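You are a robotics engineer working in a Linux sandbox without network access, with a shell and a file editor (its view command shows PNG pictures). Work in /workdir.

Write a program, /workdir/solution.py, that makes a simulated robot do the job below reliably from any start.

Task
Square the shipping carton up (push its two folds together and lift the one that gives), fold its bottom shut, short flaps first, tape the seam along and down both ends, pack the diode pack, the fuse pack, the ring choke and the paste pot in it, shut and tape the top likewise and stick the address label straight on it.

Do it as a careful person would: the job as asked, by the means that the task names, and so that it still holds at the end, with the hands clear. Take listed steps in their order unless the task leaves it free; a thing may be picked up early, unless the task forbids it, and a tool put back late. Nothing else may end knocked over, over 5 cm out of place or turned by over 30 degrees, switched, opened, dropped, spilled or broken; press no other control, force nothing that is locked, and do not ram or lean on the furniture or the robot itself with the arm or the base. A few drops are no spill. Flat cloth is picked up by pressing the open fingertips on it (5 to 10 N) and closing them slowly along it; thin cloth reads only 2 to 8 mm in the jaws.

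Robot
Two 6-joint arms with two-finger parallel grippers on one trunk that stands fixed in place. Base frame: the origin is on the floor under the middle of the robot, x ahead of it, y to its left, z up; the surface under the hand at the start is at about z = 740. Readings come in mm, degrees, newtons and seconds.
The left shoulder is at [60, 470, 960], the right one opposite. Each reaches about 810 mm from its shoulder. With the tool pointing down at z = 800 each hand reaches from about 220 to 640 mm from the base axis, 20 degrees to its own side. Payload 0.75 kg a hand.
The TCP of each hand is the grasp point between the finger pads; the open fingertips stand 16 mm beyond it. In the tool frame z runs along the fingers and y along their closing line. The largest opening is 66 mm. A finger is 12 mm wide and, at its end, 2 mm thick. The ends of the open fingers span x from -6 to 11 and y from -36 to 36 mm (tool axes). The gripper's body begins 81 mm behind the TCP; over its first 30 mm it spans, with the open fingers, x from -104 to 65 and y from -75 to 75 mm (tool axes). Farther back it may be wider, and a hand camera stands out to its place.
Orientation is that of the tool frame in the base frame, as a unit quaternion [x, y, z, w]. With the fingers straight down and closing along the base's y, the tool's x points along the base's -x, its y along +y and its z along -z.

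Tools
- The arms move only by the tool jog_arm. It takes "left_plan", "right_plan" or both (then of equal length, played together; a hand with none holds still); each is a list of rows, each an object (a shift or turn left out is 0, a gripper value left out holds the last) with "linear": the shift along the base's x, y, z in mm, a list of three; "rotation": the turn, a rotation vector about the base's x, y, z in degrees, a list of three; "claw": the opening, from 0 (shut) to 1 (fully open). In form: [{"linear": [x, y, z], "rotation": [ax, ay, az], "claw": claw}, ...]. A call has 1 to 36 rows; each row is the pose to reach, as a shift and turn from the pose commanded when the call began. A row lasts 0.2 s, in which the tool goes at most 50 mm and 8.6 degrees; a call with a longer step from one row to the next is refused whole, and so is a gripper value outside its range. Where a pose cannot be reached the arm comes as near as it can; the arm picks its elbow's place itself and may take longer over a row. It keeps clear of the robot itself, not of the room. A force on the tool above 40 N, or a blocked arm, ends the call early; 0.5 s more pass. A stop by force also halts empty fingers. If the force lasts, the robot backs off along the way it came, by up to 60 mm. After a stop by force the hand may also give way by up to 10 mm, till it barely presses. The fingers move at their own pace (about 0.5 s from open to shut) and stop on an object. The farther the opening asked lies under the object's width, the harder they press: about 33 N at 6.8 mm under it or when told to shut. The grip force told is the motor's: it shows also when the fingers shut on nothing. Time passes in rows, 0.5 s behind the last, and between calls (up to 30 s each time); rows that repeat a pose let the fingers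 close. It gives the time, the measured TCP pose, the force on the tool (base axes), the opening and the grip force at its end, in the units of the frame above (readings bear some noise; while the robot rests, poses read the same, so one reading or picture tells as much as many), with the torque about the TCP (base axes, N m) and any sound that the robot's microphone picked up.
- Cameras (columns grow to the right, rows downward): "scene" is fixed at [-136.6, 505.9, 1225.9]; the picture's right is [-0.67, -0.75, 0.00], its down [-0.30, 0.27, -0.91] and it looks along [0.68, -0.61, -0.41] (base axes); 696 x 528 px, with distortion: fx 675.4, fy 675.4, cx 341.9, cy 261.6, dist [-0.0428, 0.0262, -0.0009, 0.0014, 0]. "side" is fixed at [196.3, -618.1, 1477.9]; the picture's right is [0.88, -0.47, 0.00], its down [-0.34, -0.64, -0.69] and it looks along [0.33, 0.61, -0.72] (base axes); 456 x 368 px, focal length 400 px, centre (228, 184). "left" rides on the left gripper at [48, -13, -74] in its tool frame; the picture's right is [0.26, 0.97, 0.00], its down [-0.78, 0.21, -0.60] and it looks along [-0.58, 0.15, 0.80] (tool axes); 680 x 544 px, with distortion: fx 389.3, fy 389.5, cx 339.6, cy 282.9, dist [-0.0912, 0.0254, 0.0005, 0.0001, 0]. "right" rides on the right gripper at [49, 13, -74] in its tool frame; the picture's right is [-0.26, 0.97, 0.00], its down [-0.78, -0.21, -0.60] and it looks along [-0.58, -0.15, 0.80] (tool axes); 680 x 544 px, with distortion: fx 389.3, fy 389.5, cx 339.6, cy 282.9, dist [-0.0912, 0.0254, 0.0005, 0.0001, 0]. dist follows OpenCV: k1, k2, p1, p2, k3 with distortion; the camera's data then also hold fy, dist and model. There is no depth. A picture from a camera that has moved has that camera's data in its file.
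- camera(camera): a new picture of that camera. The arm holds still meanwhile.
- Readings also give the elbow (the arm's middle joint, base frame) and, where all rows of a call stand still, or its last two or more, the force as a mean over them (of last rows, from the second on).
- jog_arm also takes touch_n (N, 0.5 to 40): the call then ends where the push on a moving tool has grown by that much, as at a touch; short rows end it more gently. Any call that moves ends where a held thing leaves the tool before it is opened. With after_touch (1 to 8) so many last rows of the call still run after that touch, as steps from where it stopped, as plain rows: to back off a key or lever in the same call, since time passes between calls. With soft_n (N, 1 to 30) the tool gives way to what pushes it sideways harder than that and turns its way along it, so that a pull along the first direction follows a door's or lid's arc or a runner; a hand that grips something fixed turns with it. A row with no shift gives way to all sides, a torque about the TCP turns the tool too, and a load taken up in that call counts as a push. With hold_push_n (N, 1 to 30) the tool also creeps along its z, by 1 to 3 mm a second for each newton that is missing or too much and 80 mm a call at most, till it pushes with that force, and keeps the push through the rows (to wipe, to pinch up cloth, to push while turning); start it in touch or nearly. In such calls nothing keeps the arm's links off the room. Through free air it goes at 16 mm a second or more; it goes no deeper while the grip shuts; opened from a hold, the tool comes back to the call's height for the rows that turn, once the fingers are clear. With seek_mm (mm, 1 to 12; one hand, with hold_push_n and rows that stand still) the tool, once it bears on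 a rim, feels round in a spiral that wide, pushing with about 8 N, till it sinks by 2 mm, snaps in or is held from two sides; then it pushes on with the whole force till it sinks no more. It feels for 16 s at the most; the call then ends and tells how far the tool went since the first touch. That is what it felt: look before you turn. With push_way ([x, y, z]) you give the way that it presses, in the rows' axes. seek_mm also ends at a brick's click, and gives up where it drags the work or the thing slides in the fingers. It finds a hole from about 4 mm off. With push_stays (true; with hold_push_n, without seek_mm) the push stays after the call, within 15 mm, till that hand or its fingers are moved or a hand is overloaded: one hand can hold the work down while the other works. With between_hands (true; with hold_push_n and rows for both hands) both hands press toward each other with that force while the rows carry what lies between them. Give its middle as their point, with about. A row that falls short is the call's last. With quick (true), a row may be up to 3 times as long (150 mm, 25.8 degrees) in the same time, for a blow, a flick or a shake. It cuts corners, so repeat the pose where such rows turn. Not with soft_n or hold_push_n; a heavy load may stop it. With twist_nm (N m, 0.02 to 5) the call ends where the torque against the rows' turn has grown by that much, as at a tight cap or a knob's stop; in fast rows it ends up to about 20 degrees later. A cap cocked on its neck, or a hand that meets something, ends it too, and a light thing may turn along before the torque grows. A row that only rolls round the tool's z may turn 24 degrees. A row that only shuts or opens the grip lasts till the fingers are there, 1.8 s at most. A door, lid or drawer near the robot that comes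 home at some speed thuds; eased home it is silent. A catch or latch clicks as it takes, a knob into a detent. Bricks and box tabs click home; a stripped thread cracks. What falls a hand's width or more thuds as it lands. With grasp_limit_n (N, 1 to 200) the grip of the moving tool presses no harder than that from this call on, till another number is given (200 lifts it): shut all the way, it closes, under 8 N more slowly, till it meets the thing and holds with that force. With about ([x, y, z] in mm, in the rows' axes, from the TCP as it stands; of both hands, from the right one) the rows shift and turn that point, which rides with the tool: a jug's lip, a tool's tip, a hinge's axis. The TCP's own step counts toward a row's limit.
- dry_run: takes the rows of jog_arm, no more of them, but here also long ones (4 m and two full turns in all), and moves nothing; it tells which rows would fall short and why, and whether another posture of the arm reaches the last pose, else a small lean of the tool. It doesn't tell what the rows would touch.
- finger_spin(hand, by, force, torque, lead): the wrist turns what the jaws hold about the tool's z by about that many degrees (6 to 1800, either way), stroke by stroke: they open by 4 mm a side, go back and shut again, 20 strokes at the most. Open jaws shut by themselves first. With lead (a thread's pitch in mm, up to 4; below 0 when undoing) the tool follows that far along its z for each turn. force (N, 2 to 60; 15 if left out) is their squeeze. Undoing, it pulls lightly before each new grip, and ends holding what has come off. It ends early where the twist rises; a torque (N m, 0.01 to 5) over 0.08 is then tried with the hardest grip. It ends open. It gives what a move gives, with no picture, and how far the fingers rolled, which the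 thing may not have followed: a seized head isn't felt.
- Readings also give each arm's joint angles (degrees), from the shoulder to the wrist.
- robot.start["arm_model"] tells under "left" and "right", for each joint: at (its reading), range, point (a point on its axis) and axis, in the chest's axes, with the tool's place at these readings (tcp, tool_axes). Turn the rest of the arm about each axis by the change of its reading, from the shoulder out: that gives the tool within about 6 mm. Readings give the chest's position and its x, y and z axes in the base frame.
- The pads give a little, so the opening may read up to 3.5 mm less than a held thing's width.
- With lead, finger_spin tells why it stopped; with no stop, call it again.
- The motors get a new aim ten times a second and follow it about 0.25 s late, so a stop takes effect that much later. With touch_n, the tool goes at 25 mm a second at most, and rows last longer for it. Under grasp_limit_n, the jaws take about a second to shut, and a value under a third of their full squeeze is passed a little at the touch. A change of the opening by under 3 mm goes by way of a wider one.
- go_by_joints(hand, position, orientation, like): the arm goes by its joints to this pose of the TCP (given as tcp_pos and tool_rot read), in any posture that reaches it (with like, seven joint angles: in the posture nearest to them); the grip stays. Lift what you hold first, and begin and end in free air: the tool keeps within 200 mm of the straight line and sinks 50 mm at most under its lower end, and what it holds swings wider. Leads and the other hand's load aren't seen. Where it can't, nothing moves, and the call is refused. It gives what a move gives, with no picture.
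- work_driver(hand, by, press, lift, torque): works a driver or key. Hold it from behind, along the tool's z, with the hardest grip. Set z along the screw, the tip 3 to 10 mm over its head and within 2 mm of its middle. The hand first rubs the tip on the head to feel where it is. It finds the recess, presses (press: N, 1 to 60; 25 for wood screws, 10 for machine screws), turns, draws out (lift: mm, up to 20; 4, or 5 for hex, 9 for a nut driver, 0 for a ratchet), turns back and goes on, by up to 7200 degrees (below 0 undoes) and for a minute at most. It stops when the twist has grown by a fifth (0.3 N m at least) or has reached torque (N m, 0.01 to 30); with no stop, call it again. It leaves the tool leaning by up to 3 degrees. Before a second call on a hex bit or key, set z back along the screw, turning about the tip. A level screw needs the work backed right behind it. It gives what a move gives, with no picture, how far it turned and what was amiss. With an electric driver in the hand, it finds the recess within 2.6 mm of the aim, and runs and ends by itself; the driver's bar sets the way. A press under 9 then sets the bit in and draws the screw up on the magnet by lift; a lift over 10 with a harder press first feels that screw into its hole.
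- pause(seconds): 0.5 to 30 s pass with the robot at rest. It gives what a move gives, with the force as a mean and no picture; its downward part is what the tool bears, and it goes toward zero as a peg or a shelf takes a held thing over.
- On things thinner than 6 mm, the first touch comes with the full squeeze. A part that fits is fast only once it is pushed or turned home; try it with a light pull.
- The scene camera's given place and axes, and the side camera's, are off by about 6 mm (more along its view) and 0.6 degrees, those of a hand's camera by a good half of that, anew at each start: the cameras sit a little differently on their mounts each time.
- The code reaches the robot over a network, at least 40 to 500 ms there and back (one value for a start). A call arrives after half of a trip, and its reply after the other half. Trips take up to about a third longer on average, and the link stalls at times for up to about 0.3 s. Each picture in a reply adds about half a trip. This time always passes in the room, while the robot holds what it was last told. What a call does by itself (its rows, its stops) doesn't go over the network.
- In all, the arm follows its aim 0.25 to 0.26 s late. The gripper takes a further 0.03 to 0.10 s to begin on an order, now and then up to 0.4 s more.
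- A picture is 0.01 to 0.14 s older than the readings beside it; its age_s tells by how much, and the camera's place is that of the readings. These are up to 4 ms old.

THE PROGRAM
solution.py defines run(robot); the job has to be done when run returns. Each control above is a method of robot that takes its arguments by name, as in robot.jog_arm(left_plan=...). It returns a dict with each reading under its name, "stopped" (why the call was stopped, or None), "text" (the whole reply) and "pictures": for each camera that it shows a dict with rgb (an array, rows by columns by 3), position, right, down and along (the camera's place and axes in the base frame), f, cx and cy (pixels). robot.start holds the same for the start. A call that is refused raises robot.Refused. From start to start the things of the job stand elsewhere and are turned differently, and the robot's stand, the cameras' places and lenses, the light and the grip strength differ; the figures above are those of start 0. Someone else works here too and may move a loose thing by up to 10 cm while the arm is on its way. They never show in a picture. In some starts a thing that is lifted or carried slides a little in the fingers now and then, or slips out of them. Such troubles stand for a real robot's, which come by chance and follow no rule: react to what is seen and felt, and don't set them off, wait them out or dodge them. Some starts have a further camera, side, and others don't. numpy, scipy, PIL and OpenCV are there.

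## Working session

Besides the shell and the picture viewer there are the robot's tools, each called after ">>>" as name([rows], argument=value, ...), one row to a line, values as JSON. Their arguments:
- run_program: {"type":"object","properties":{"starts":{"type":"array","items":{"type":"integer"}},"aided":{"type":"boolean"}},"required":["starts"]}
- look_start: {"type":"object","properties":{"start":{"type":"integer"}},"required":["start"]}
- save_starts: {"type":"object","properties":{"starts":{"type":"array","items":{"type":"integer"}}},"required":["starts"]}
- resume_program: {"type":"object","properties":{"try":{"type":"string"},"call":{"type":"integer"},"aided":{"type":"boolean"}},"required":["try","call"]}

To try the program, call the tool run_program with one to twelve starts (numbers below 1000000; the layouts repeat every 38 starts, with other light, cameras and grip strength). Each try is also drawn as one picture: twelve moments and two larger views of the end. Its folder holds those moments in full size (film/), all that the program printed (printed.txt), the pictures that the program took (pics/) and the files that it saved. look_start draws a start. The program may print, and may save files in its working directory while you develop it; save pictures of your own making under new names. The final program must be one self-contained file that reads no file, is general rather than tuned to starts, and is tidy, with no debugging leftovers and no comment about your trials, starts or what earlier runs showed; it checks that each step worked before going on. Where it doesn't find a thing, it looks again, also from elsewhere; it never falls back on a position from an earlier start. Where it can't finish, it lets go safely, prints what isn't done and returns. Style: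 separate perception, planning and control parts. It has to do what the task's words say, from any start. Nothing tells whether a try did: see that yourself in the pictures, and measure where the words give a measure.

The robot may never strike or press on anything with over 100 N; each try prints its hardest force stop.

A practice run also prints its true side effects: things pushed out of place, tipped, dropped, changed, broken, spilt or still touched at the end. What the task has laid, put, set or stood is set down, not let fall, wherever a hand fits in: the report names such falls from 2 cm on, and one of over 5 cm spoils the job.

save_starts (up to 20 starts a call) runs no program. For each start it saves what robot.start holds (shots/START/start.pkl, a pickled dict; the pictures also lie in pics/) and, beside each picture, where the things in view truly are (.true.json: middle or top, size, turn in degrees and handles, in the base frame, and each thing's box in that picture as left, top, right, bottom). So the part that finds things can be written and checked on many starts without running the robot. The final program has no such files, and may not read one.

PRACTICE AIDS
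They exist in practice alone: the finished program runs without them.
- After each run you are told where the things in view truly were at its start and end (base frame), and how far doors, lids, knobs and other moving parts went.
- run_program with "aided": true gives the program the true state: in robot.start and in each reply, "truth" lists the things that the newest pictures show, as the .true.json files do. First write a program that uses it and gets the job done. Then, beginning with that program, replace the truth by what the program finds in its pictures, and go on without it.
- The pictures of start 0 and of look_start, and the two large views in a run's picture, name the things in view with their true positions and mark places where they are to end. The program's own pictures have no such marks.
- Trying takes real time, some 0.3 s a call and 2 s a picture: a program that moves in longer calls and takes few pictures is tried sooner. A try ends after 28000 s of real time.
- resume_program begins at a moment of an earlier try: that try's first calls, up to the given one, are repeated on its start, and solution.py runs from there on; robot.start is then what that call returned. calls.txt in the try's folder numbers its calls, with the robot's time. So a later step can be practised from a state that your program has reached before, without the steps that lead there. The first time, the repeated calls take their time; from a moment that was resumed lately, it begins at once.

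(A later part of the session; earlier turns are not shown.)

```bash
cd /workdir; ls; ls prog src runs | head -100
```

```text
ba1.py
ba2.py
ba3.py
ba4.py
cr.py
dry.py
g1.py
g2.py
g3.py
g4.py
g5.py
g6.py
hull.py
pics
prog
runs
shots
show.py
solution.py
src
start0
tmp
tools.py
prog:
a_geometry.py

runs:
003_start0
004_start0
005_start0
006_start0
007_start0
008_start0
009_start0
010_start0
011_start0
012_start0
013_start0
014_start0
015_start0
016_start0
017_start0
018_start0
019_start0
020_start0
021_start0
022_start0
023_start0
024_start0
025_start0
026_start0
027_start0
028_start0
029_start0
030_start0
031_start0
032_start0
033_start0
034_start0
035_start0
036_start0
037_start0
038_start0
039_start0
040_start0
041_start0
042_start0
043_start0
044_start0
045_start0
046_start0
047_start0
048_start0
049_start0

src:
__pycache__
base0.py
cam0.py
kin.py
rig0.py
rig1.py
rig2.py
steps.py
world.py
```

```bash
cd /workdir; cat prog/a_geometry.py; cat src/cam0.py
```

```text
"""Squares a flat carton, tapes its bottom, packs four goods, tapes the top and labels it.

The parts, in order: geometry and kinematics, models of the things, perception, planning,
control, and the job itself. Lengths are in mm, angles in degrees, forces in newtons.
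"""
import itertools
from dataclasses import dataclass, field, replace

import cv2
import numpy as np
from scipy.spatial.transform import Rotation


class Trouble(Exception):
    """A step did not go as it should."""


# ======================================================================================
# Geometry and kinematics
# ======================================================================================

X, Y, Z = np.eye(3)
WORLD = np.eye(4)


def sin(angle):
    return np.sin(np.radians(angle))


def cos(angle):
    return np.cos(np.radians(angle))


def atan2(y, x):
    return np.degrees(np.arctan2(y, x))


def wrap(angle, period=360):
    """The angle brought into the period around zero."""
    return (angle + period / 2) % period - period / 2


def unit(vector):
    return np.asarray(vector, float) / np.linalg.norm(vector)


def heading(azimuth):
    return np.array([cos(azimuth), sin(azimuth), 0.0])


def turn(axis, angle):
    """Rotation matrix, or stack of them, about the axis 0, 1 or 2."""
    angle = np.asarray(angle, float)
    i, j = (axis + 1) % 3, (axis + 2) % 3
    matrix = np.zeros(angle.shape + (3, 3))
    matrix[..., axis, axis] = 1
    matrix[..., i, i] = matrix[..., j, j] = cos(angle)
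    matrix[..., j, i] = sin(angle)
    matrix[..., i, j] = -matrix[..., j, i]
    return matrix


def rot_x(angle):
    return turn(0, angle)


def rot_y(angle):
    return turn(1, angle)


def rot_z(angle):
    return turn(2, angle)


def from_rotvec(vector):
    return cv2.Rodrigues(np.radians(np.asarray(vector, float)))[0]


def to_rotvec(matrix):
    return Rotation.from_matrix(matrix).as_rotvec(degrees=True)


def axes_from(z, x):
    """Rotation with the given z axis and with its x axis as near to x as can be."""
    z = unit(z)
    x = unit(x - np.dot(x, z) * z)
    return np.column_stack([x, np.cross(z, x), z])


def leaning(azimuth, lean, roll):
    """Tool axes: fingers down, the wrist leaning toward the azimuth; at roll 0 the camera is below."""
    return rot_z(azimuth) @ rot_y(lean) @ np.diag([1.0, -1.0, -1.0]) @ rot_z(roll)


def pose(rotation=None, position=(0, 0, 0)):
    matrix = np.eye(4)
    if rotation is not None:
        matrix[:3, :3] = rotation
    matrix[:3, 3] = position
    return matrix


def flat_pose(x, y, z, yaw):
    return pose(rot_z(yaw), (x, y, z))


def yaw_of(frame):
    return atan2(frame[1, 0], frame[0, 0])


def inverse(frame):
    return pose(frame[:3, :3].T, -frame[:3, :3].T @ frame[:3, 3])


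def apply(frame, points):
    return np.asarray(points, float) @ frame[:3, :3].T + frame[:3, 3]


def shifted(frame, shift):
    return pose(frame[:3, :3], frame[:3, 3] + shift)


def backed(tool, length):
    """The tool's pose drawn back along its fingers."""
    return shifted(tool, -length * tool[:3, 2])


def blend(start, end, share):
    rotation = from_rotvec(share * to_rotvec(end[:3, :3] @ start[:3, :3].T)) @ start[:3, :3]
    return pose(rotation, start[:3, 3] + share * (end[:3, 3] - start[:3, 3]))


def apart(a, b):
    """Distance and angle between two poses."""
    cosine = (np.trace(a[:3, :3].T @ b[:3, :3]) - 1) / 2
    return np.linalg.norm(a[:3, 3] - b[:3, 3]), np.degrees(np.arccos(np.clip(cosine, -1, 1)))


HANDS = ('left', 'right')
OTHER = {'left': 'right', 'right': 'left'}
SIDE = {'left': -1, 'right': 1}
SHOULDER = {'left': np.array([60.0, 470, 960]), 'right': np.array([60.0, -470, 960])}
UPPER_ARM = np.array([59.55, 0, 300])
FOREARM, WRIST_TO_TCP, FULL_GAP = 300.0, 199.75, 66.0
JOINT_LOW = np.array([-175, -104, 2, -175, 0, -175.0])    # the wrist is kept on one side of its singularity
JOINT_HIGH = np.array([175, 70, 178, 175, 126, 175.0])
FINGERTIP = np.array([3, 0, 16.0])


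def links(hand, joints):
    """Rotations behind each joint, the elbow and the wrist, for one posture or a stack of them."""
    joints = np.asarray(joints, float)
    rotations, rotation = [], np.eye(3)
    for k, axis in enumerate((2, 1, 1, 2, 1, 2)):
        rotation = rotation @ turn(axis, joints[..., k] * (SIDE[hand] if axis == 2 else 1))
        rotations.append(rotation)
    elbow = SHOULDER[hand] + rotations[1] @ UPPER_ARM
    return rotations, elbow, elbow + FOREARM * rotations[2][..., 2]


def forward(hand, joints):
    rotations, _, wrist = links(hand, joints)
    return pose(rotations[5], wrist + WRIST_TO_TCP * rotations[5][:, 2])


def joint_axes(hand, joints):
    """A point on each joint's axis, the axes' directions, and the TCP."""
    r, elbow, wrist = links(hand, joints)
    side = SIDE[hand]
    points = np.array([SHOULDER[hand], SHOULDER[hand], elbow, wrist, wrist, wrist])
    axes = np.array([side * r[0][:, 2], r[1][:, 1], r[2][:, 1], side * r[3][:, 2], r[4][:, 1], side * r[5][:, 2]])
    return points, axes, wrist + WRIST_TO_TCP * r[5][:, 2]


def jacobian(hand, joints):
    """The TCP's motion, in metres and radians, for a radian of each joint."""
    points, axes, tcp = joint_axes(hand, joints)
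    return np.vstack([np.cross(axes, tcp - points).T / 1000, axes.T])


def postures(hand, tools):
    """Joint angles for a stack of tool poses; rows of NaN where a pose is out of reach."""
    tools = np.asarray(tools, float)
    wrist = tools[..., :3, 3] - WRIST_TO_TCP * tools[..., :3, 2] - SHOULDER[hand]
    upper, crook = np.linalg.norm(UPPER_ARM), atan2(UPPER_ARM[0], UPPER_ARM[2])
    cosine = ((wrist ** 2).sum(-1) - upper ** 2 - FOREARM ** 2) / (2 * upper * FOREARM)
    bend = np.degrees(np.arccos(np.where(np.abs(cosine) <= 1, cosine, np.nan)))
    swing = atan2(wrist[..., 1], wrist[..., 0])
    pitch = (atan2(np.hypot(wrist[..., 0], wrist[..., 1]), wrist[..., 2])
             - atan2(FOREARM * sin(bend), upper + FOREARM * cos(bend)))
    m = np.swapaxes(rot_z(swing) @ rot_y(pitch + bend), -1, -2) @ tools[..., :3, :3]
    side = SIDE[hand]
    return np.stack([side * swing, pitch - crook, bend + crook, side * atan2(m[..., 1, 2], m[..., 0, 2]),
                     np.degrees(np.arccos(np.clip(m[..., 2, 2], -1, 1))),
                     side * atan2(m[..., 2, 1], -m[..., 2, 0])], -1)


def with_tip_at(rotation, point, tip=FINGERTIP):
    """Tool pose that puts a point of the fingers on a point in the room."""
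    return pose(rotation, point - rotation @ np.asarray(tip, float))


def touching(rotation, point, normal, gap=0.0):
    """Tool pose whose foremost fingertip corner lies in the face through point with that normal."""
    local = rotation.T @ normal
    lead = 5 * abs(local[0]) + (gap / 2 + 2) * abs(local[1])
    return with_tip_at(rotation, point + lead * normal)
from kin import *
class View:
    def __init__(s,p,T=None):
        s.rgb=p['rgb'];s.T=cam_pose(p) if T is None else T
        u,_,v=np.linalg.svd(s.T[:3,:3]);s.T=pose(u@v,s.T[:3,3])
        s.K=np.array([[p['f'],0,p['cx']],[0,p.get('fy',p['f']),p['cy']],[0,0,1.]]);s.d=np.array(p.get('dist',np.zeros(5)),float)
    def proj(s,P,T=None):
        c=app(inv(s.T if T is None else T),P);z=np.maximum(c[...,2],1e-3);x=c[...,0]/z;y=c[...,1]/z;r=np.minimum(x*x+y*y,3);k1,k2,p1,p2,k3=s.d
        f=1+k1*r+k2*r*r
        return np.stack([s.K[0,0]*(x*f+2*p1*x*y+p2*(r+2*x*x))+s.K[0,2],s.K[1,1]*(y*f+p1*(r+2*y*y)+2*p2*x*y)+s.K[1,2]],-1)
    def ray(s,uv):
        n=cv2.undistortPointsIter(np.asarray(uv,float).reshape(-1,1,2),s.K,s.d,None,None,(3,30,1e-6))[:,0]
        d=np.c_[n,np.ones(len(n))]@s.T[:3,:3].T
        return (d/np.linalg.norm(d,axis=1)[:,None]).reshape(np.shape(uv)[:-1]+(3,))
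    def hit(s,uv,z):
        d=s.ray(uv);o=s.T[:3,3];return o+d*((z-o[2])/d[...,2])[...,None]
    def rect(s,F,x0,x1,y0,y1,res,img=None):
        X,Y=np.meshgrid(np.arange(x0,x1,res),np.arange(y0,y1,res));uv=s.proj(app(F,np.stack([X,Y,0*X],-1))).astype(np.float32)
        return cv2.remap(s.rgb if img is None else img,uv[...,0],uv[...,1],cv2.INTER_CUBIC)
def tri(vs,uvs):
    A=np.zeros((3,3));b=np.zeros(3)
    for v,u in zip(vs,uvs):
        d=v.ray(u);M=np.eye(3)-np.outer(d,d);A+=M;b+=M@v.T[:3,3]
    return np.linalg.solve(A,b)
```

```bash
cd /workdir; cat src/rig1.py; cat src/rig2.py; cat src/world.py
```

```text
from cam0 import *
import sys
HANDS=('left','right')
SAG=np.array([0,.13,.12,.7,.3,0]);LAG=np.array([.12,.7,.42,.15,.2,.1])
GIVE=np.array([.7,.13,.12,.7,.3,6])
def grav(h,q):
    T,P,A=chain(h,q)
    pts=[(P[1]+P[2])/2,(P[2]+P[3])/2,P[3]+T[:3,2]*70];t=np.zeros(6)
    for p,mm,n in zip(pts,(.8,.9,.8),(2,3,6)):
        t[:n]+=np.einsum('ij,ij->i',A[:n],np.cross(p-P[:n],[0,0,-9.81e-3*mm]))
    return t
def lerp(A,B,s): return pose(rv(s*rotvec(B[:3,:3]@A[:3,:3].T))@A[:3,:3],A[:3,3]+s*(B[:3,3]-A[:3,3]))
def dist(A,B): return np.linalg.norm(A[:3,3]-B[:3,3]),np.linalg.norm(rotvec(A[:3,:3].T@B[:3,:3]))
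def sh(T,d): return pose(T[:3,:3],T[:3,3]+np.asarray(d,float))
def tip(R,p,o=(2.7,0,16)): return pose(R,np.asarray(p,float)-R@np.asarray(o,float))
def six(f): return np.r_[f,0,0,0][:6].astype(float)
class Arm:
    def __init__(s,h,rep,cal):
        s.h=h;s.off,s.cam=cal;s.update(rep);s.slack=np.zeros(6);s.qd=s.q.copy();s.cmd=fk(h,s.q-SAG*grav(h,s.q));s.claw=None
    def update(s,rep):
        h=s.h;q=np.delete(np.array(rep[h+'_joint angles']),2)
        T=pose(Rot.from_quat(rep[h+'_tool_rot']).as_matrix(),rep[h+'_tcp_pos'])
        J=jac(h,q);T0=fk(h,q);e=np.r_[(T[:3,3]-T0[:3,3])/1000,np.radians(rotvec(T[:3,:3]@T0[:3,:3].T))];W=np.array([1e4]*3+[700]*3)
        q=q+np.degrees(np.linalg.solve((J.T*W**2)@J+np.eye(6)*2000**2,(J.T*W**2)@e))
        s.q=q;s.gap=rep[h+'_finger_gap'];s.F=np.array(rep[h+'_ft_force']);s.M=np.array(rep[h+'_moment']);s.grip=rep[h+'_grip_force']
    @property
    def T(s): return fk(s.h,s.q+s.off)
    @property
    def goal(s): return fk(s.h,s.qd+s.off)
    def ik(s,T,near=None):
        q=ik(s.h,T,(s.qd if near is None else near)+s.off)
        if q is None: raise RuntimeError(f'no ik {s.h} {T[:3,3]} {T[:3,2]}')
        return q-s.off
    push=np.zeros(3)
    def aim(s,q,slack,push=None): return fk(s.h,q-SAG*grav(s.h,q)+LAG*slack+GIVE*(jac(s.h,q).T@six(s.push if push is None else push)))
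    def observe(s,g): s.cmd=lerp(s.cmd,s.aim(s.q,s.slack),g)
class Rig:
    def __init__(s,robot,cal,state=None):
        s.r=robot;s.last=robot.start if robot else pickle.load(open('/workdir/shots/0/start.pkl','rb'));s.cal=cal;s.log=[];s.n=0
        s.a={h:Arm(h,s.last,cal[h]) for h in HANDS}
        if state:
            S=pickle.load(open(state[0],'rb'));s.n=state[1];s.a=S[state[1]];T=s.a.pop('truth',None)
            if not robot: s.last=dict(truth=T or [dict(name='shipping carton',centre=[472,-61,742],yaw=-83,tilt=0)])
        s.L,s.R=s.a['left'],s.a['right'];s.states={};s.out=open('out.txt','w') if robot else sys.stdout
    def say(s,*a): print(s.n,*a,file=s.out,flush=True)
    def took(s,rep):
        s.n+=1
        if 't' in rep:
            s.last=rep
            for a in s.a.values(): a.update(rep)
        if rep.get('truth'): s.last['truth']=rep['truth']
        s.keep()
    def keep(s): s.states[s.n]=dict(pickle.loads(pickle.dumps(s.a)),truth=s.last.get('truth'))
    def play(s,qs,claw={},push={},**kw):
        n=max(map(len,qs.values()));rows={}
        for h,p in qs.items():
            a=s.a[h];q0=a.qd;sl=a.slack;rows[h]=[]
            f0=six(a.push);f1=six(push.get(h,f0))
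            for i,q in enumerate(p+[p[-1]]*(n-len(p))):
                sl=np.clip(sl+(q-q0)/.12,-1,1);q0=q;rows[h].append((q,sl,a.aim(q,sl,f0+(f1-f0)*(i+1)/n)))
            a.push=f1
        for h,p in qs.items():
            m=min(margin(q) for q in p);s5=min(abs(q[4]) for q in p);j=np.abs(np.diff([s.a[h].qd]+p,axis=0)).max()
            if m<8 or s5<8 or j>25: s.say('WARN',h,'margin',round(m),'q5',round(s5),'jump',round(j),p[0].round(),p[-1].round())
        if s.r is None:
            for h,p in qs.items(): s.a[h].q=s.a[h].qd=p[-1]
            return True
        for k in range(0,n,36):
            plans={}
            for h,rw in rows.items():
                a=s.a[h];c=a.cmd
                plans[h+'_plan']=[dict(linear=(t[:3,3]-c[:3,3]).tolist(),rotation=rotvec(t[:3,:3]@c[:3,:3].T).tolist(),**({'claw':claw[h]} if h in claw else {})) for _,_,t in rw[k:k+36]]
                a.qd,a.slack,a.cmd=rw[k:k+36][-1]
            rep=s.r.jog_arm(**plans,**kw);s.took(rep)
            extra=[l for l in rep['text'].split('\n') if not l.startswith(('stops so far','t:','left_','right_','chest','left joints','right joints'))]
            if extra: s.say('!!',extra)
            if rep['stopped'] or 'out of reach' in rep['text']:
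                for h in (HANDS if rep['stopped'] else rows): a=s.a[h];a.qd=a.q.copy();a.slack=a.slack*0;a.push=np.zeros(3);a.observe(1)
                s.keep()
                return False
        return True
    def path(s,step=25,turn=6,hold=0,claw={},opts={},push={},**tg):
        tg={h:(t if isinstance(t,list) else [t]) for h,t in tg.items()};m=max(map(len,tg.values()))
        tg={h:[s.a[h].goal]+t+[t[-1]]*(m-len(t)) for h,t in tg.items()};qs={h:[s.a[h].qd] for h in tg}
        for k in range(m):
            n=max(max(int(np.ceil(d/step)),int(np.ceil(r/turn)),1) for d,r in(dist(t[k],t[k+1]) for t in tg.values()))
            for h,t in tg.items():
                for i in range(1,n+1): qs[h].append(s.a[h].ik(lerp(t[k],t[k+1],i/n),qs[h][-1]))
        return s.play({h:q[1:]+[q[-1]]*hold for h,q in qs.items()},claw,push=push,**opts)
    def jmove(s,hold=0,claw={},step=32,br={},**tg):
        qs={}
        for h,T in tg.items():
            a=s.a[h];q0=a.qd;q1=T if T.ndim<2 else ([q-a.off for q in ik_all(h,T) if margin(q)>0 and q[4]*br.get(h,q0[4])>0] or [a.ik(T)])[0]
            for n in range(1,100):
                p=[q0+(q1-q0)*k/n for k in range(n+1)];P=[fk(h,q) for q in p]
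                if all(dist(x,y)[0]<step and dist(x,y)[1]<6.5 for x,y in zip(P,P[1:])) and np.abs(q1-q0).max()/n<10: break
            qs[h]=p[1:]+[p[-1]]*hold
        ok=s.play(qs,claw)
        for h in tg: s.a[h].observe(.4)
        return ok
    def settle(s,*hs,tol=1.5,n=4):
        for k in range(n):
            bad=[h for h in hs if dist(s.a[h].T,s.a[h].goal)[0]>tol or dist(s.a[h].T,s.a[h].goal)[1]>.8]
            if not bad: break
            qs={}
            for h in bad:
                a=s.a[h];a.observe(1);qs[h]=[a.qd]*2;a.qd=a.q.copy()
            s.play(qs)
        s.say('settle',k,[np.round(dist(s.a[h].T,s.a[h].goal),1) for h in hs])
    def tr(s):
        T={t['name'].replace('shipping carton','c'):t for t in s.last.get('truth') or []};s.truth=T
        return ' '.join(f"{''.join(w[0] for w in k.split()[1:])}={t['now']}" for k,t in sorted(T.items()) if 'now' in t and abs(t['now'])>.4 and (k not in('c back wall','c right wall') or 'c left wall' not in T))+''.join(f" {k}{t['centre']}y{t['yaw']}t{t['tilt']}" for k,t in T.items() if k in s.watch)
    watch=('c',)
    def rep(s,tag,*hs):
        if s.r is None: return s.say(tag,*[s.a[h].q.round() for h in hs or HANDS])
        s.say(tag,*[f'| {h[0]} e{(s.a[h].T-s.a[h].goal)[:3,3].round().astype(int)} F{s.a[h].F.round().astype(int)} gap{s.a[h].gap:.0f}' for h in hs or HANDS],s.tr())
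    def pic(s,c,tag=''):
        if s.r is None: return
        r=s.r.camera(camera=c);s.took(r)
        T=s.a[c].T@s.a[c].cam if c in HANDS else s.cal[c]
        s.log.append(dict(kind='pic',cam=c,pic=r['pictures'][c],truth=r.get('truth'),T=T,n=s.n,tag=tag,tools={h:s.a[h].T for h in HANDS}))
        if 0:
            s.say('pic',c,tag,' '.join(f"{''.join(w[0] for w in k.split()[1:])}={t['now']}" for k,t in sorted(s.truth.items()) if 'now' in t),*[f"{k}{t['centre']} y{t['yaw']} t{t['tilt']}" for k,t in s.truth.items() if k in('c','red tape gun')])
        return View(r['pictures'][c],T)
    def save(s):
        pickle.dump(s.log,open('log.pkl','wb'));pickle.dump(s.states,open('states.pkl','wb'))
def session(fn,state=None):
    import glob,traceback
    def run(robot):
        g=Rig(robot,pickle.load(open('/workdir/tmp/cal0.pkl','rb')),state and(glob.glob(f'/workdir/runs/{state[0]:03d}_*/states.pkl')[0],state[1]))
        try: fn(g)
        except Exception: g.say(traceback.format_exc())
        if robot: g.save()
    return run
sn=lambda a:np.sin(np.radians(a));cs=lambda a:np.cos(np.radians(a))
Z=np.array([0,0,1.])
def raw(g,n=5,**kw):
    hs=kw.pop('hands',HANDS)
    rep=g.r.jog_arm(**{h+'_plan':[{}]*n for h in hs},**kw);g.took(rep)
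    g.say('!!',[l for l in rep['text'].split('\n') if not l.startswith(('stops so far','t:','left_','right_','chest','left joints','right joints'))])
def cframe(g):
    g.tr();t=g.truth['c'];return pose(Rz(t['yaw']),[t['centre'][0]+2,t['centre'][1]+4,742])
from rig1 import *
import rig1
from world import *
def world0():
    up=unit([147,0,256.]);card=pose(np.column_stack([[0,-1,0],up,np.cross([0,-1,0],up)]),[683,105,749])
    G=pose(Rz(15),[619,-473,771])
    return dict(table=[box(I4,(280,-900,600),(1100,900,742))],stand=[box(I4,(-300,-700,700),(170,700,835))],card=[box(card,(0,-10,-30),(420,297,0))],
      feeder=[box(pose(Rz(-93),[372,217,742]),(-60,-85,0),(60,59,77))],tray=[box(pose(Rz(-83),[562,204,742]),(-105,-85,0),(105,85,37))],
      gun=[box(G,(-162,4,-29),(-52,114,29)),box(G,(-296,20,-29),(-160,44,20)),box(G,(-60,-14,-29),(14,40,35))])
class Rig2(Rig):
    def __init__(s,*a):
        Rig.__init__(s,*a);s.w=world0();s.held={h:np.zeros((0,4)) for h in HANDS};s.rng=np.random.default_rng(0);s.shots=[];s.gapc={h:s.a[h].gap for h in HANDS}
    def tool(s,h): return np.vstack([finger_balls(s.gapc[h]),s.held[h],body_balls(h)])
    def balls(s,h,Q=None): return arm_balls(h,(s.a[h].qd if Q is None else np.array(Q))+s.a[h].off,s.tool(h))
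    def gaps(s,h,Q,other=None):
        P,r=s.balls(h,Q);o='left' if h=='right' else 'right';O,ro=s.balls(o,other)
        d={k:box_gaps(P,r,b).min(-1) for k,b in s.w.items() if b}
        d['arm']=ball_gaps(P,r,O[0],ro) if other is None else np.array([ball_gaps(p,r,x,ro) for p,x in zip(P,O)])
        return d
    def play(s,qs,claw={},**kw):
        for h,c in claw.items(): s.gapc[h]=c*66
        n=max(map(len,qs.values()));Q={h:p+[p[-1]]*(n-len(p)) for h,p in qs.items()}
        for h,p in Q.items():
            d=s.gaps(h,p,Q.get('left' if h=='right' else 'right'));nf=len(finger_balls(0));nh=nf+len(s.held[h])
            msg=[f'{k}.{part}:{x.min():.0f}@{x.min(1).argmin()}/{n}' for k,v in d.items() for part,x in(('fing',v[:,:nf]),('held',v[:,nf:nh]),('body',v[:,nh:])) if x.size and x.min()<(5 if k!='arm' else 15) and not(k=='carton' and part!='body')]
            if msg and s.r is None: s.say('  near',h,*msg)
        return Rig.play(s,qs,claw,**kw)
    def goto(s,h,T,claw=None,br=None,m=20,hold=0):
        a=s.a[h];q0=a.qd
        if claw is not None: s.gapc[h]=max(claw*66,s.gapc[h])
        c=[T] if T.ndim<2 else sorted([q-a.off for q in ik_all(h,T) if margin(q)>3 and (br is None or q[4]*br>0)],key=lambda q:np.abs(q-q0).sum())
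        if not c: raise RuntimeError(f'goto: no ik {h} {T[:3,3]} {ik_all(h,T)}')
        q1=c[0];ends=s.gaps(h,[q0,q1]);W=np.array([1.5,1.5,1.2,.5,.6,.3])
        def free(Q):
            d=s.gaps(h,Q);ok=np.ones(len(Q),bool);far=[np.linalg.norm((Q-q)*W,axis=1) for q in(q0,q1)]
            for k,v in d.items():
                e=ends[k].min(1);ok&=v.min(1)>np.minimum(m,np.minimum(e[0]-1+far[0]*1.5,e[1]-1+far[1]*1.5))
            return ok
        lo={k:round(v[1].min()) for k,v in ends.items() if v[1].min()<8}
        if lo: s.say('goto end near',h,lo)
        way=rrt(free,q0,q1,s.rng)
        if way is None: raise RuntimeError('no way '+h)
        p=[]
        for x,y in zip(way,way[1:]):
            for n in range(1,200):
                seg=list(np.linspace(x,y,n+1));P=[fk(h,q) for q in seg]
                if np.abs(y-x).max()/n<10 and all(dist(u,v)[0]<30 and dist(u,v)[1]<6.5 for u,v in zip(P,P[1:])): break
            p+=seg[1:]
        cl={} if claw is None else {h:claw};near=np.flatnonzero([abs(q[4])<14 for q in p[:-1]])
        if len(near):
            if near[0]: s.play({h:p[:near[0]]},cl)
            s.joints(h,p[near[-1]+1]);p=p[near[-1]+1:]
        ok=s.play({h:p+[p[-1]]*hold},cl);a.observe(.4);return ok
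    def joints(s,h,q):
        a=s.a[h];a.slack=np.sign(q-a.qd);a.qd=q;a.cmd=a.aim(q,a.slack)
        if s.r is None: a.q=q;return
        t=s.last['t'];rep=s.r.go_by_joints(hand=h,position=a.cmd[:3,3].tolist(),orientation=Rot.from_matrix(a.cmd[:3,:3]).as_quat().tolist(),like=np.insert(q,2,0).tolist());s.took(rep)
        s.say('joints',h,(a.q-q).round(1),round(rep['t']-t,1),rep['text'].split('\n')[0][:150])
    def rep(s,tag,*hs):
        if s.r is None:
            im=draw(s.w,[(P[0],r) for P,r in map(s.balls,HANDS)],sc=.34);cv2.putText(im,tag,(5,15),0,.5,(0,0,0));s.shots.append(im)
        Rig.rep(s,tag,*hs)
    def save(s):
        if s.r: return Rig.save(s)
        sys.path.insert(0,'/workdir');import tools
        if s.shots: tools.mont(s.shots,2,'/workdir/tmp/b.png')
def session(fn,state=None):
    import glob,traceback
    def run(robot):
        g=Rig2(robot,pickle.load(open('/workdir/tmp/cal0.pkl','rb')),state and(glob.glob(f'/workdir/runs/{state[0]:03d}_*/states.pkl')[0],state[1]))
        try: fn(g)
        except Exception: g.say(traceback.format_exc())
        g.save()
    return run
def bframe(g,dflt,flip=False,z=858):
    """standing box: centre, x along u, z up"""
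    if g.r is None: return pose(Rz(dflt[2]),[dflt[0],dflt[1],z])
    g.tr();t=g.truth['c'];R=Rz(t['yaw']);return pose(R,np.r_[t['centre'][0]+2,t['centre'][1]+4,z]+R[:,1]*(-71.7 if flip else 71.7))
def lean(az,le,roll):
    """tool whose wrist lies le degrees off the vertical toward azimuth az; roll 0: camera side up/inward"""
    d=np.array([cs(az),sn(az),0]);return framex(-Z*cs(le)-d*sn(le),Z*sn(le)-d*cs(le))@Rz(roll)
def support(R,n,gap=0):
    """fingertip point (tool frame) that leads against a face with normal n"""
    P=np.array([[x,y*(gap/2+2),16] for x in(-2,8) for y in(-1,1)]);d=P@R.T@n
    c=np.array([3,0,16.]);return c+(R.T@n)*(d.min()-c@R.T@n)
def best(g,h,fn,cands,cw=None,n=3):
    c=sorted([(rate(g,h,fn(*p),cw=cw),p) for p in cands],key=lambda x:-x[0][0]);g.say(h,c[:n]);return c[0][1],c[0][0][1]
def wait(g,t):
    if g.r: g.took(g.r.pause(seconds=t))
import itertools
prod=lambda *a:list(itertools.product(*a))
def trace(g,h,Ts,br):
    Q=[]
    for T in Ts:
        c=[q for q in ik_all(h,T) if q[4]*br>0]
        if not c: return None
        Q.append(c[0]-g.a[h].off)
    return np.array(Q)
def rate(g,h,Ts,skip=('arm',),cw=None):
    best=(-99,None,None)
    for br in(1,-1):
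        Q=trace(g,h,Ts,br)
        if Q is None: continue
        P,r=g.balls(h,Q);nf=len(finger_balls(0))+len(g.held[h])
        cl={k:box_gaps(P[:,nf*(k=='carton'):],r[nf*(k=='carton'):],b).min() for k,b in g.w.items() if b and k not in skip}
        if cw: cl['carton']=min(box_gaps(p[nf:],r[nf:],b).min() for p,b in zip(P,cw))
        d=dict(lim=min(margin(q) for q in Q),sing=np.abs(Q[:,4]).min()-10,elbow=Q[:,2].min()-25,jump=60-np.abs(np.diff(Q,axis=0)).max() if len(Q)>1 else 60,**cl)
        k=min(d,key=d.get)
        if d[k]>best[0]: best=(int(d[k]),br,k)
    return best
def grip_pose(b=41): return pose(frame([sn(b),0,-cs(b)],[0,1,0]),[-195,32,0])@pose(np.eye(3),[0,0,4])
def gun_balls(H):
    P=np.vstack([fill((-296,21,-14),(-160,43,14),13),[[-107+36*cs(a),59+36*sn(a),z,20] for a in range(0,360,30) for z in(-9,9)],fill((-60,-12,-29),(12,12,40),12),fill((-50,12,-29),(-8,30,29),9)])
    return np.c_[app(inv(H),P[:,:3]),P[:,3]]
def gun_at(S,s,z,tau):
    """S: frame on the middle of the box top, x = travel"""
    X=-np.array([sn(tau),0,cs(tau)]);Y=np.array([-cs(tau),0,sn(tau)])
    return S@pose(np.column_stack([X,Y,np.cross(X,Y)]),[s,0,z])
from kin import *
def _rot(axis,deg):
    c,s=np.cos(np.radians(deg)),np.sin(np.radians(deg));R=np.zeros((len(deg),3,3));i,j=(axis+1)%3,(axis+2)%3
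    R[:,axis,axis]=1;R[:,i,i]=R[:,j,j]=c;R[:,j,i]=s;R[:,i,j]=-s;return R
def fill(lo,hi,r):
    ax=[np.linspace(a+r,b-r,int(np.ceil((b-a-2*r)/(1.25*r)))+1) if b-a>2*r else [(a+b)/2] for a,b in zip(lo,hi)]
    P=np.stack(np.meshgrid(*ax),-1).reshape(-1,3);return np.c_[P,np.full(len(P),r)]
def finger_balls(gap):
    out=[]
    for z,a,b,t in((13,-3,9,4),(6,-4,10,6),(-2,-6,11,9),(-12,-9,14,13),(-25,-14,18,18),(-42,-18,22,22),(-64,-25,29,27)):
        for s in(-1,1):
            y=s*(gap+t)/2;out.append(fill((a,y,z),(b,y,z),max(t/2,3)))
    return np.vstack(out)
def body_balls(h):
    y=13*SIGN[h]
    return np.vstack([fill((-24,-78,-97),(24,78,-97),17),fill((-5,0,-215),(-5,0,-100),36),fill((33,y-21,-86),(66,y+21,-86),16),fill((25,y,-105),(55,y,-105),14),
        fill((-108,-27,-117),(-35,27,-117),22)])
def arm_balls(h,Q,tool):
    Q=np.atleast_2d(Q);s=SIGN[h];R2=_rot(2,s*Q[:,0])@_rot(1,Q[:,1]);E=SH[h]+R2@UP;R3=R2@_rot(1,Q[:,2]);W=E+R3[:,:,2]*FORE
    R6=R3@_rot(2,s*Q[:,3])@_rot(1,Q[:,4])@_rot(2,s*Q[:,5]);P=W+R6[:,:,2]*TOOL
    f=np.linspace(0,1,8)[None,:,None];fore=E[:,None]*(1-f)+W[:,None]*f
    return np.concatenate([P[:,None]+tool[:,:3]@R6.transpose(0,2,1),fore],1),np.r_[tool[:,3],62,55,45,40,40,40,38,40]
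def box(T,lo,hi):
    lo,hi=np.asarray(lo,float),np.asarray(hi,float);return T@pose(np.eye(3),(lo+hi)/2),np.abs(hi-lo)/2
def box_gaps(P,r,boxes):
    out=np.empty(P.shape[:-1]+(len(boxes),))
    for k,(T,half) in enumerate(boxes):
        d=np.abs((P-T[:3,3])@T[:3,:3])-half;m=np.maximum(d,0)
        out[...,k]=np.sqrt((m*m).sum(-1))+np.minimum(d.max(-1),0)-r
    return out
def ball_gaps(P,r,O,ro):
    d2=(P*P).sum(-1)[...,None]+(O*O).sum(-1)-2*P@O.T
    return (np.sqrt(np.maximum(d2,0))-ro).min(-1)-r
I4=np.eye(4)
LEN,WID,WALL,FLAP,BOARD=200.,140.,91.,70.,3.5
def carton_boxes(B,up=(0,0,0,0),down=(0,0,0,0)):
    """B: centre of the box, x along the seam, z toward the end called up; flap angles for +x,-x,+y,-y."""
    out=[]
    for k,(yaw,d,l) in enumerate(((0,LEN/2,WID/2),(180,LEN/2,WID/2),(90,WID/2,LEN/2),(-90,WID/2,LEN/2))):
        F=B@pose(Rz(yaw),[0,0,0]);out.append(box(F,(d,-l-BOARD,-WALL/2),(d+BOARD,l+BOARD,WALL/2)))
        for s,a in((1,up[k]),(-1,down[k])):
            out.append(box(F@pose(Ry(-s*a),[d,0,s*WALL/2]),(0,-l,0),(BOARD,l,s*FLAP)))
    return out
def rrt(free,a,b,rng,tries=400):
    W=np.array([1.5,1.5,1.2,.5,.6,.3])
    def clear(p,q):
        n=int(np.linalg.norm((q-p)*W)/2.)+2;return free(np.linspace(p,q,n)[1:])
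    if clear(a,b).all(): return [a,b]
    trees=[([a],[-1]),([b],[-1])];lo=np.maximum(np.minimum(a,b)-[25,55,45,50,50,50],LO+8);hi=np.minimum(np.maximum(a,b)+[25,10,35,50,50,50],HI-8)
    def grow(t,q):
        k=int(np.argmin((((np.array(t[0])-q)*W)**2).sum(1)));ok=clear(t[0][k],q);n=len(ok) if ok.all() else int(np.argmin(ok))-1
        if n<=0: return False,False
        t[0].append(t[0][k]+(q-t[0][k])*n/len(ok));t[1].append(k);return True,n==len(ok)
    def back(t):
        k=len(t[0])-1;p=[]
        while k>=0: p.append(t[0][k]);k=t[1][k]
        return p
    for i in range(tries):
        s,t=trees[i%2],trees[1-i%2]
        if grow(s,rng.uniform(lo,hi))[0] and grow(t,s[0][-1])[1]:
            path=back(trees[0])[::-1]+back(trees[1])[1:]
            for _ in range(40):
                L=np.r_[0,np.cumsum(np.linalg.norm(np.diff(path,axis=0)*W,axis=1))];u=np.sort(rng.uniform(-.15,1.15,2).clip(0,1))*L[-1]
                p,q=(np.array([np.interp(x,L,c) for c in np.array(path).T]) for x in u)
                if ((L>u[0])&(L<u[1])).any() and clear(p,q).all(): path=[x for x,l in zip(path,L) if l<u[0]]+[p,q]+[x for x,l in zip(path,L) if l>u[1]]
            return path
def draw(world,arms,path=None,sc=.6):
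    ims=[]
    for A,o in((np.array([[0,-1,0],[-1,0,0.]]),(400,850)),(np.array([[0,-1,0],[0,0,-1.]]),(400,1350)),(np.array([[1,0,0],[0,0,-1.]]),(0,1350))):
        im=np.full((int(680*sc),int((1000 if A[0,1] else 850)*sc),3),255,np.uint8);px=lambda P:((P@A.T+o)*sc).round().astype(int)
        for name,bs in world.items():
            for T,h in bs:
                C=px(app(T,np.array([[i,j,k] for i in(-1,1) for j in(-1,1) for k in(-1,1)])*h))
                for a in range(8):
                    for b in(1,2,4):
                        if not a&b: cv2.line(im,tuple(C[a]),tuple(C[a|b]),(170,90,0) if name=='carton' else (150,150,150),1)
        for (P,r),c in zip(arms,((0,0,255),(255,0,0))):
            for p,x in zip(px(P),r): cv2.circle(im,tuple(p),int(x*sc),c,1)
        ims.append(im)
    return np.hstack(ims)
```

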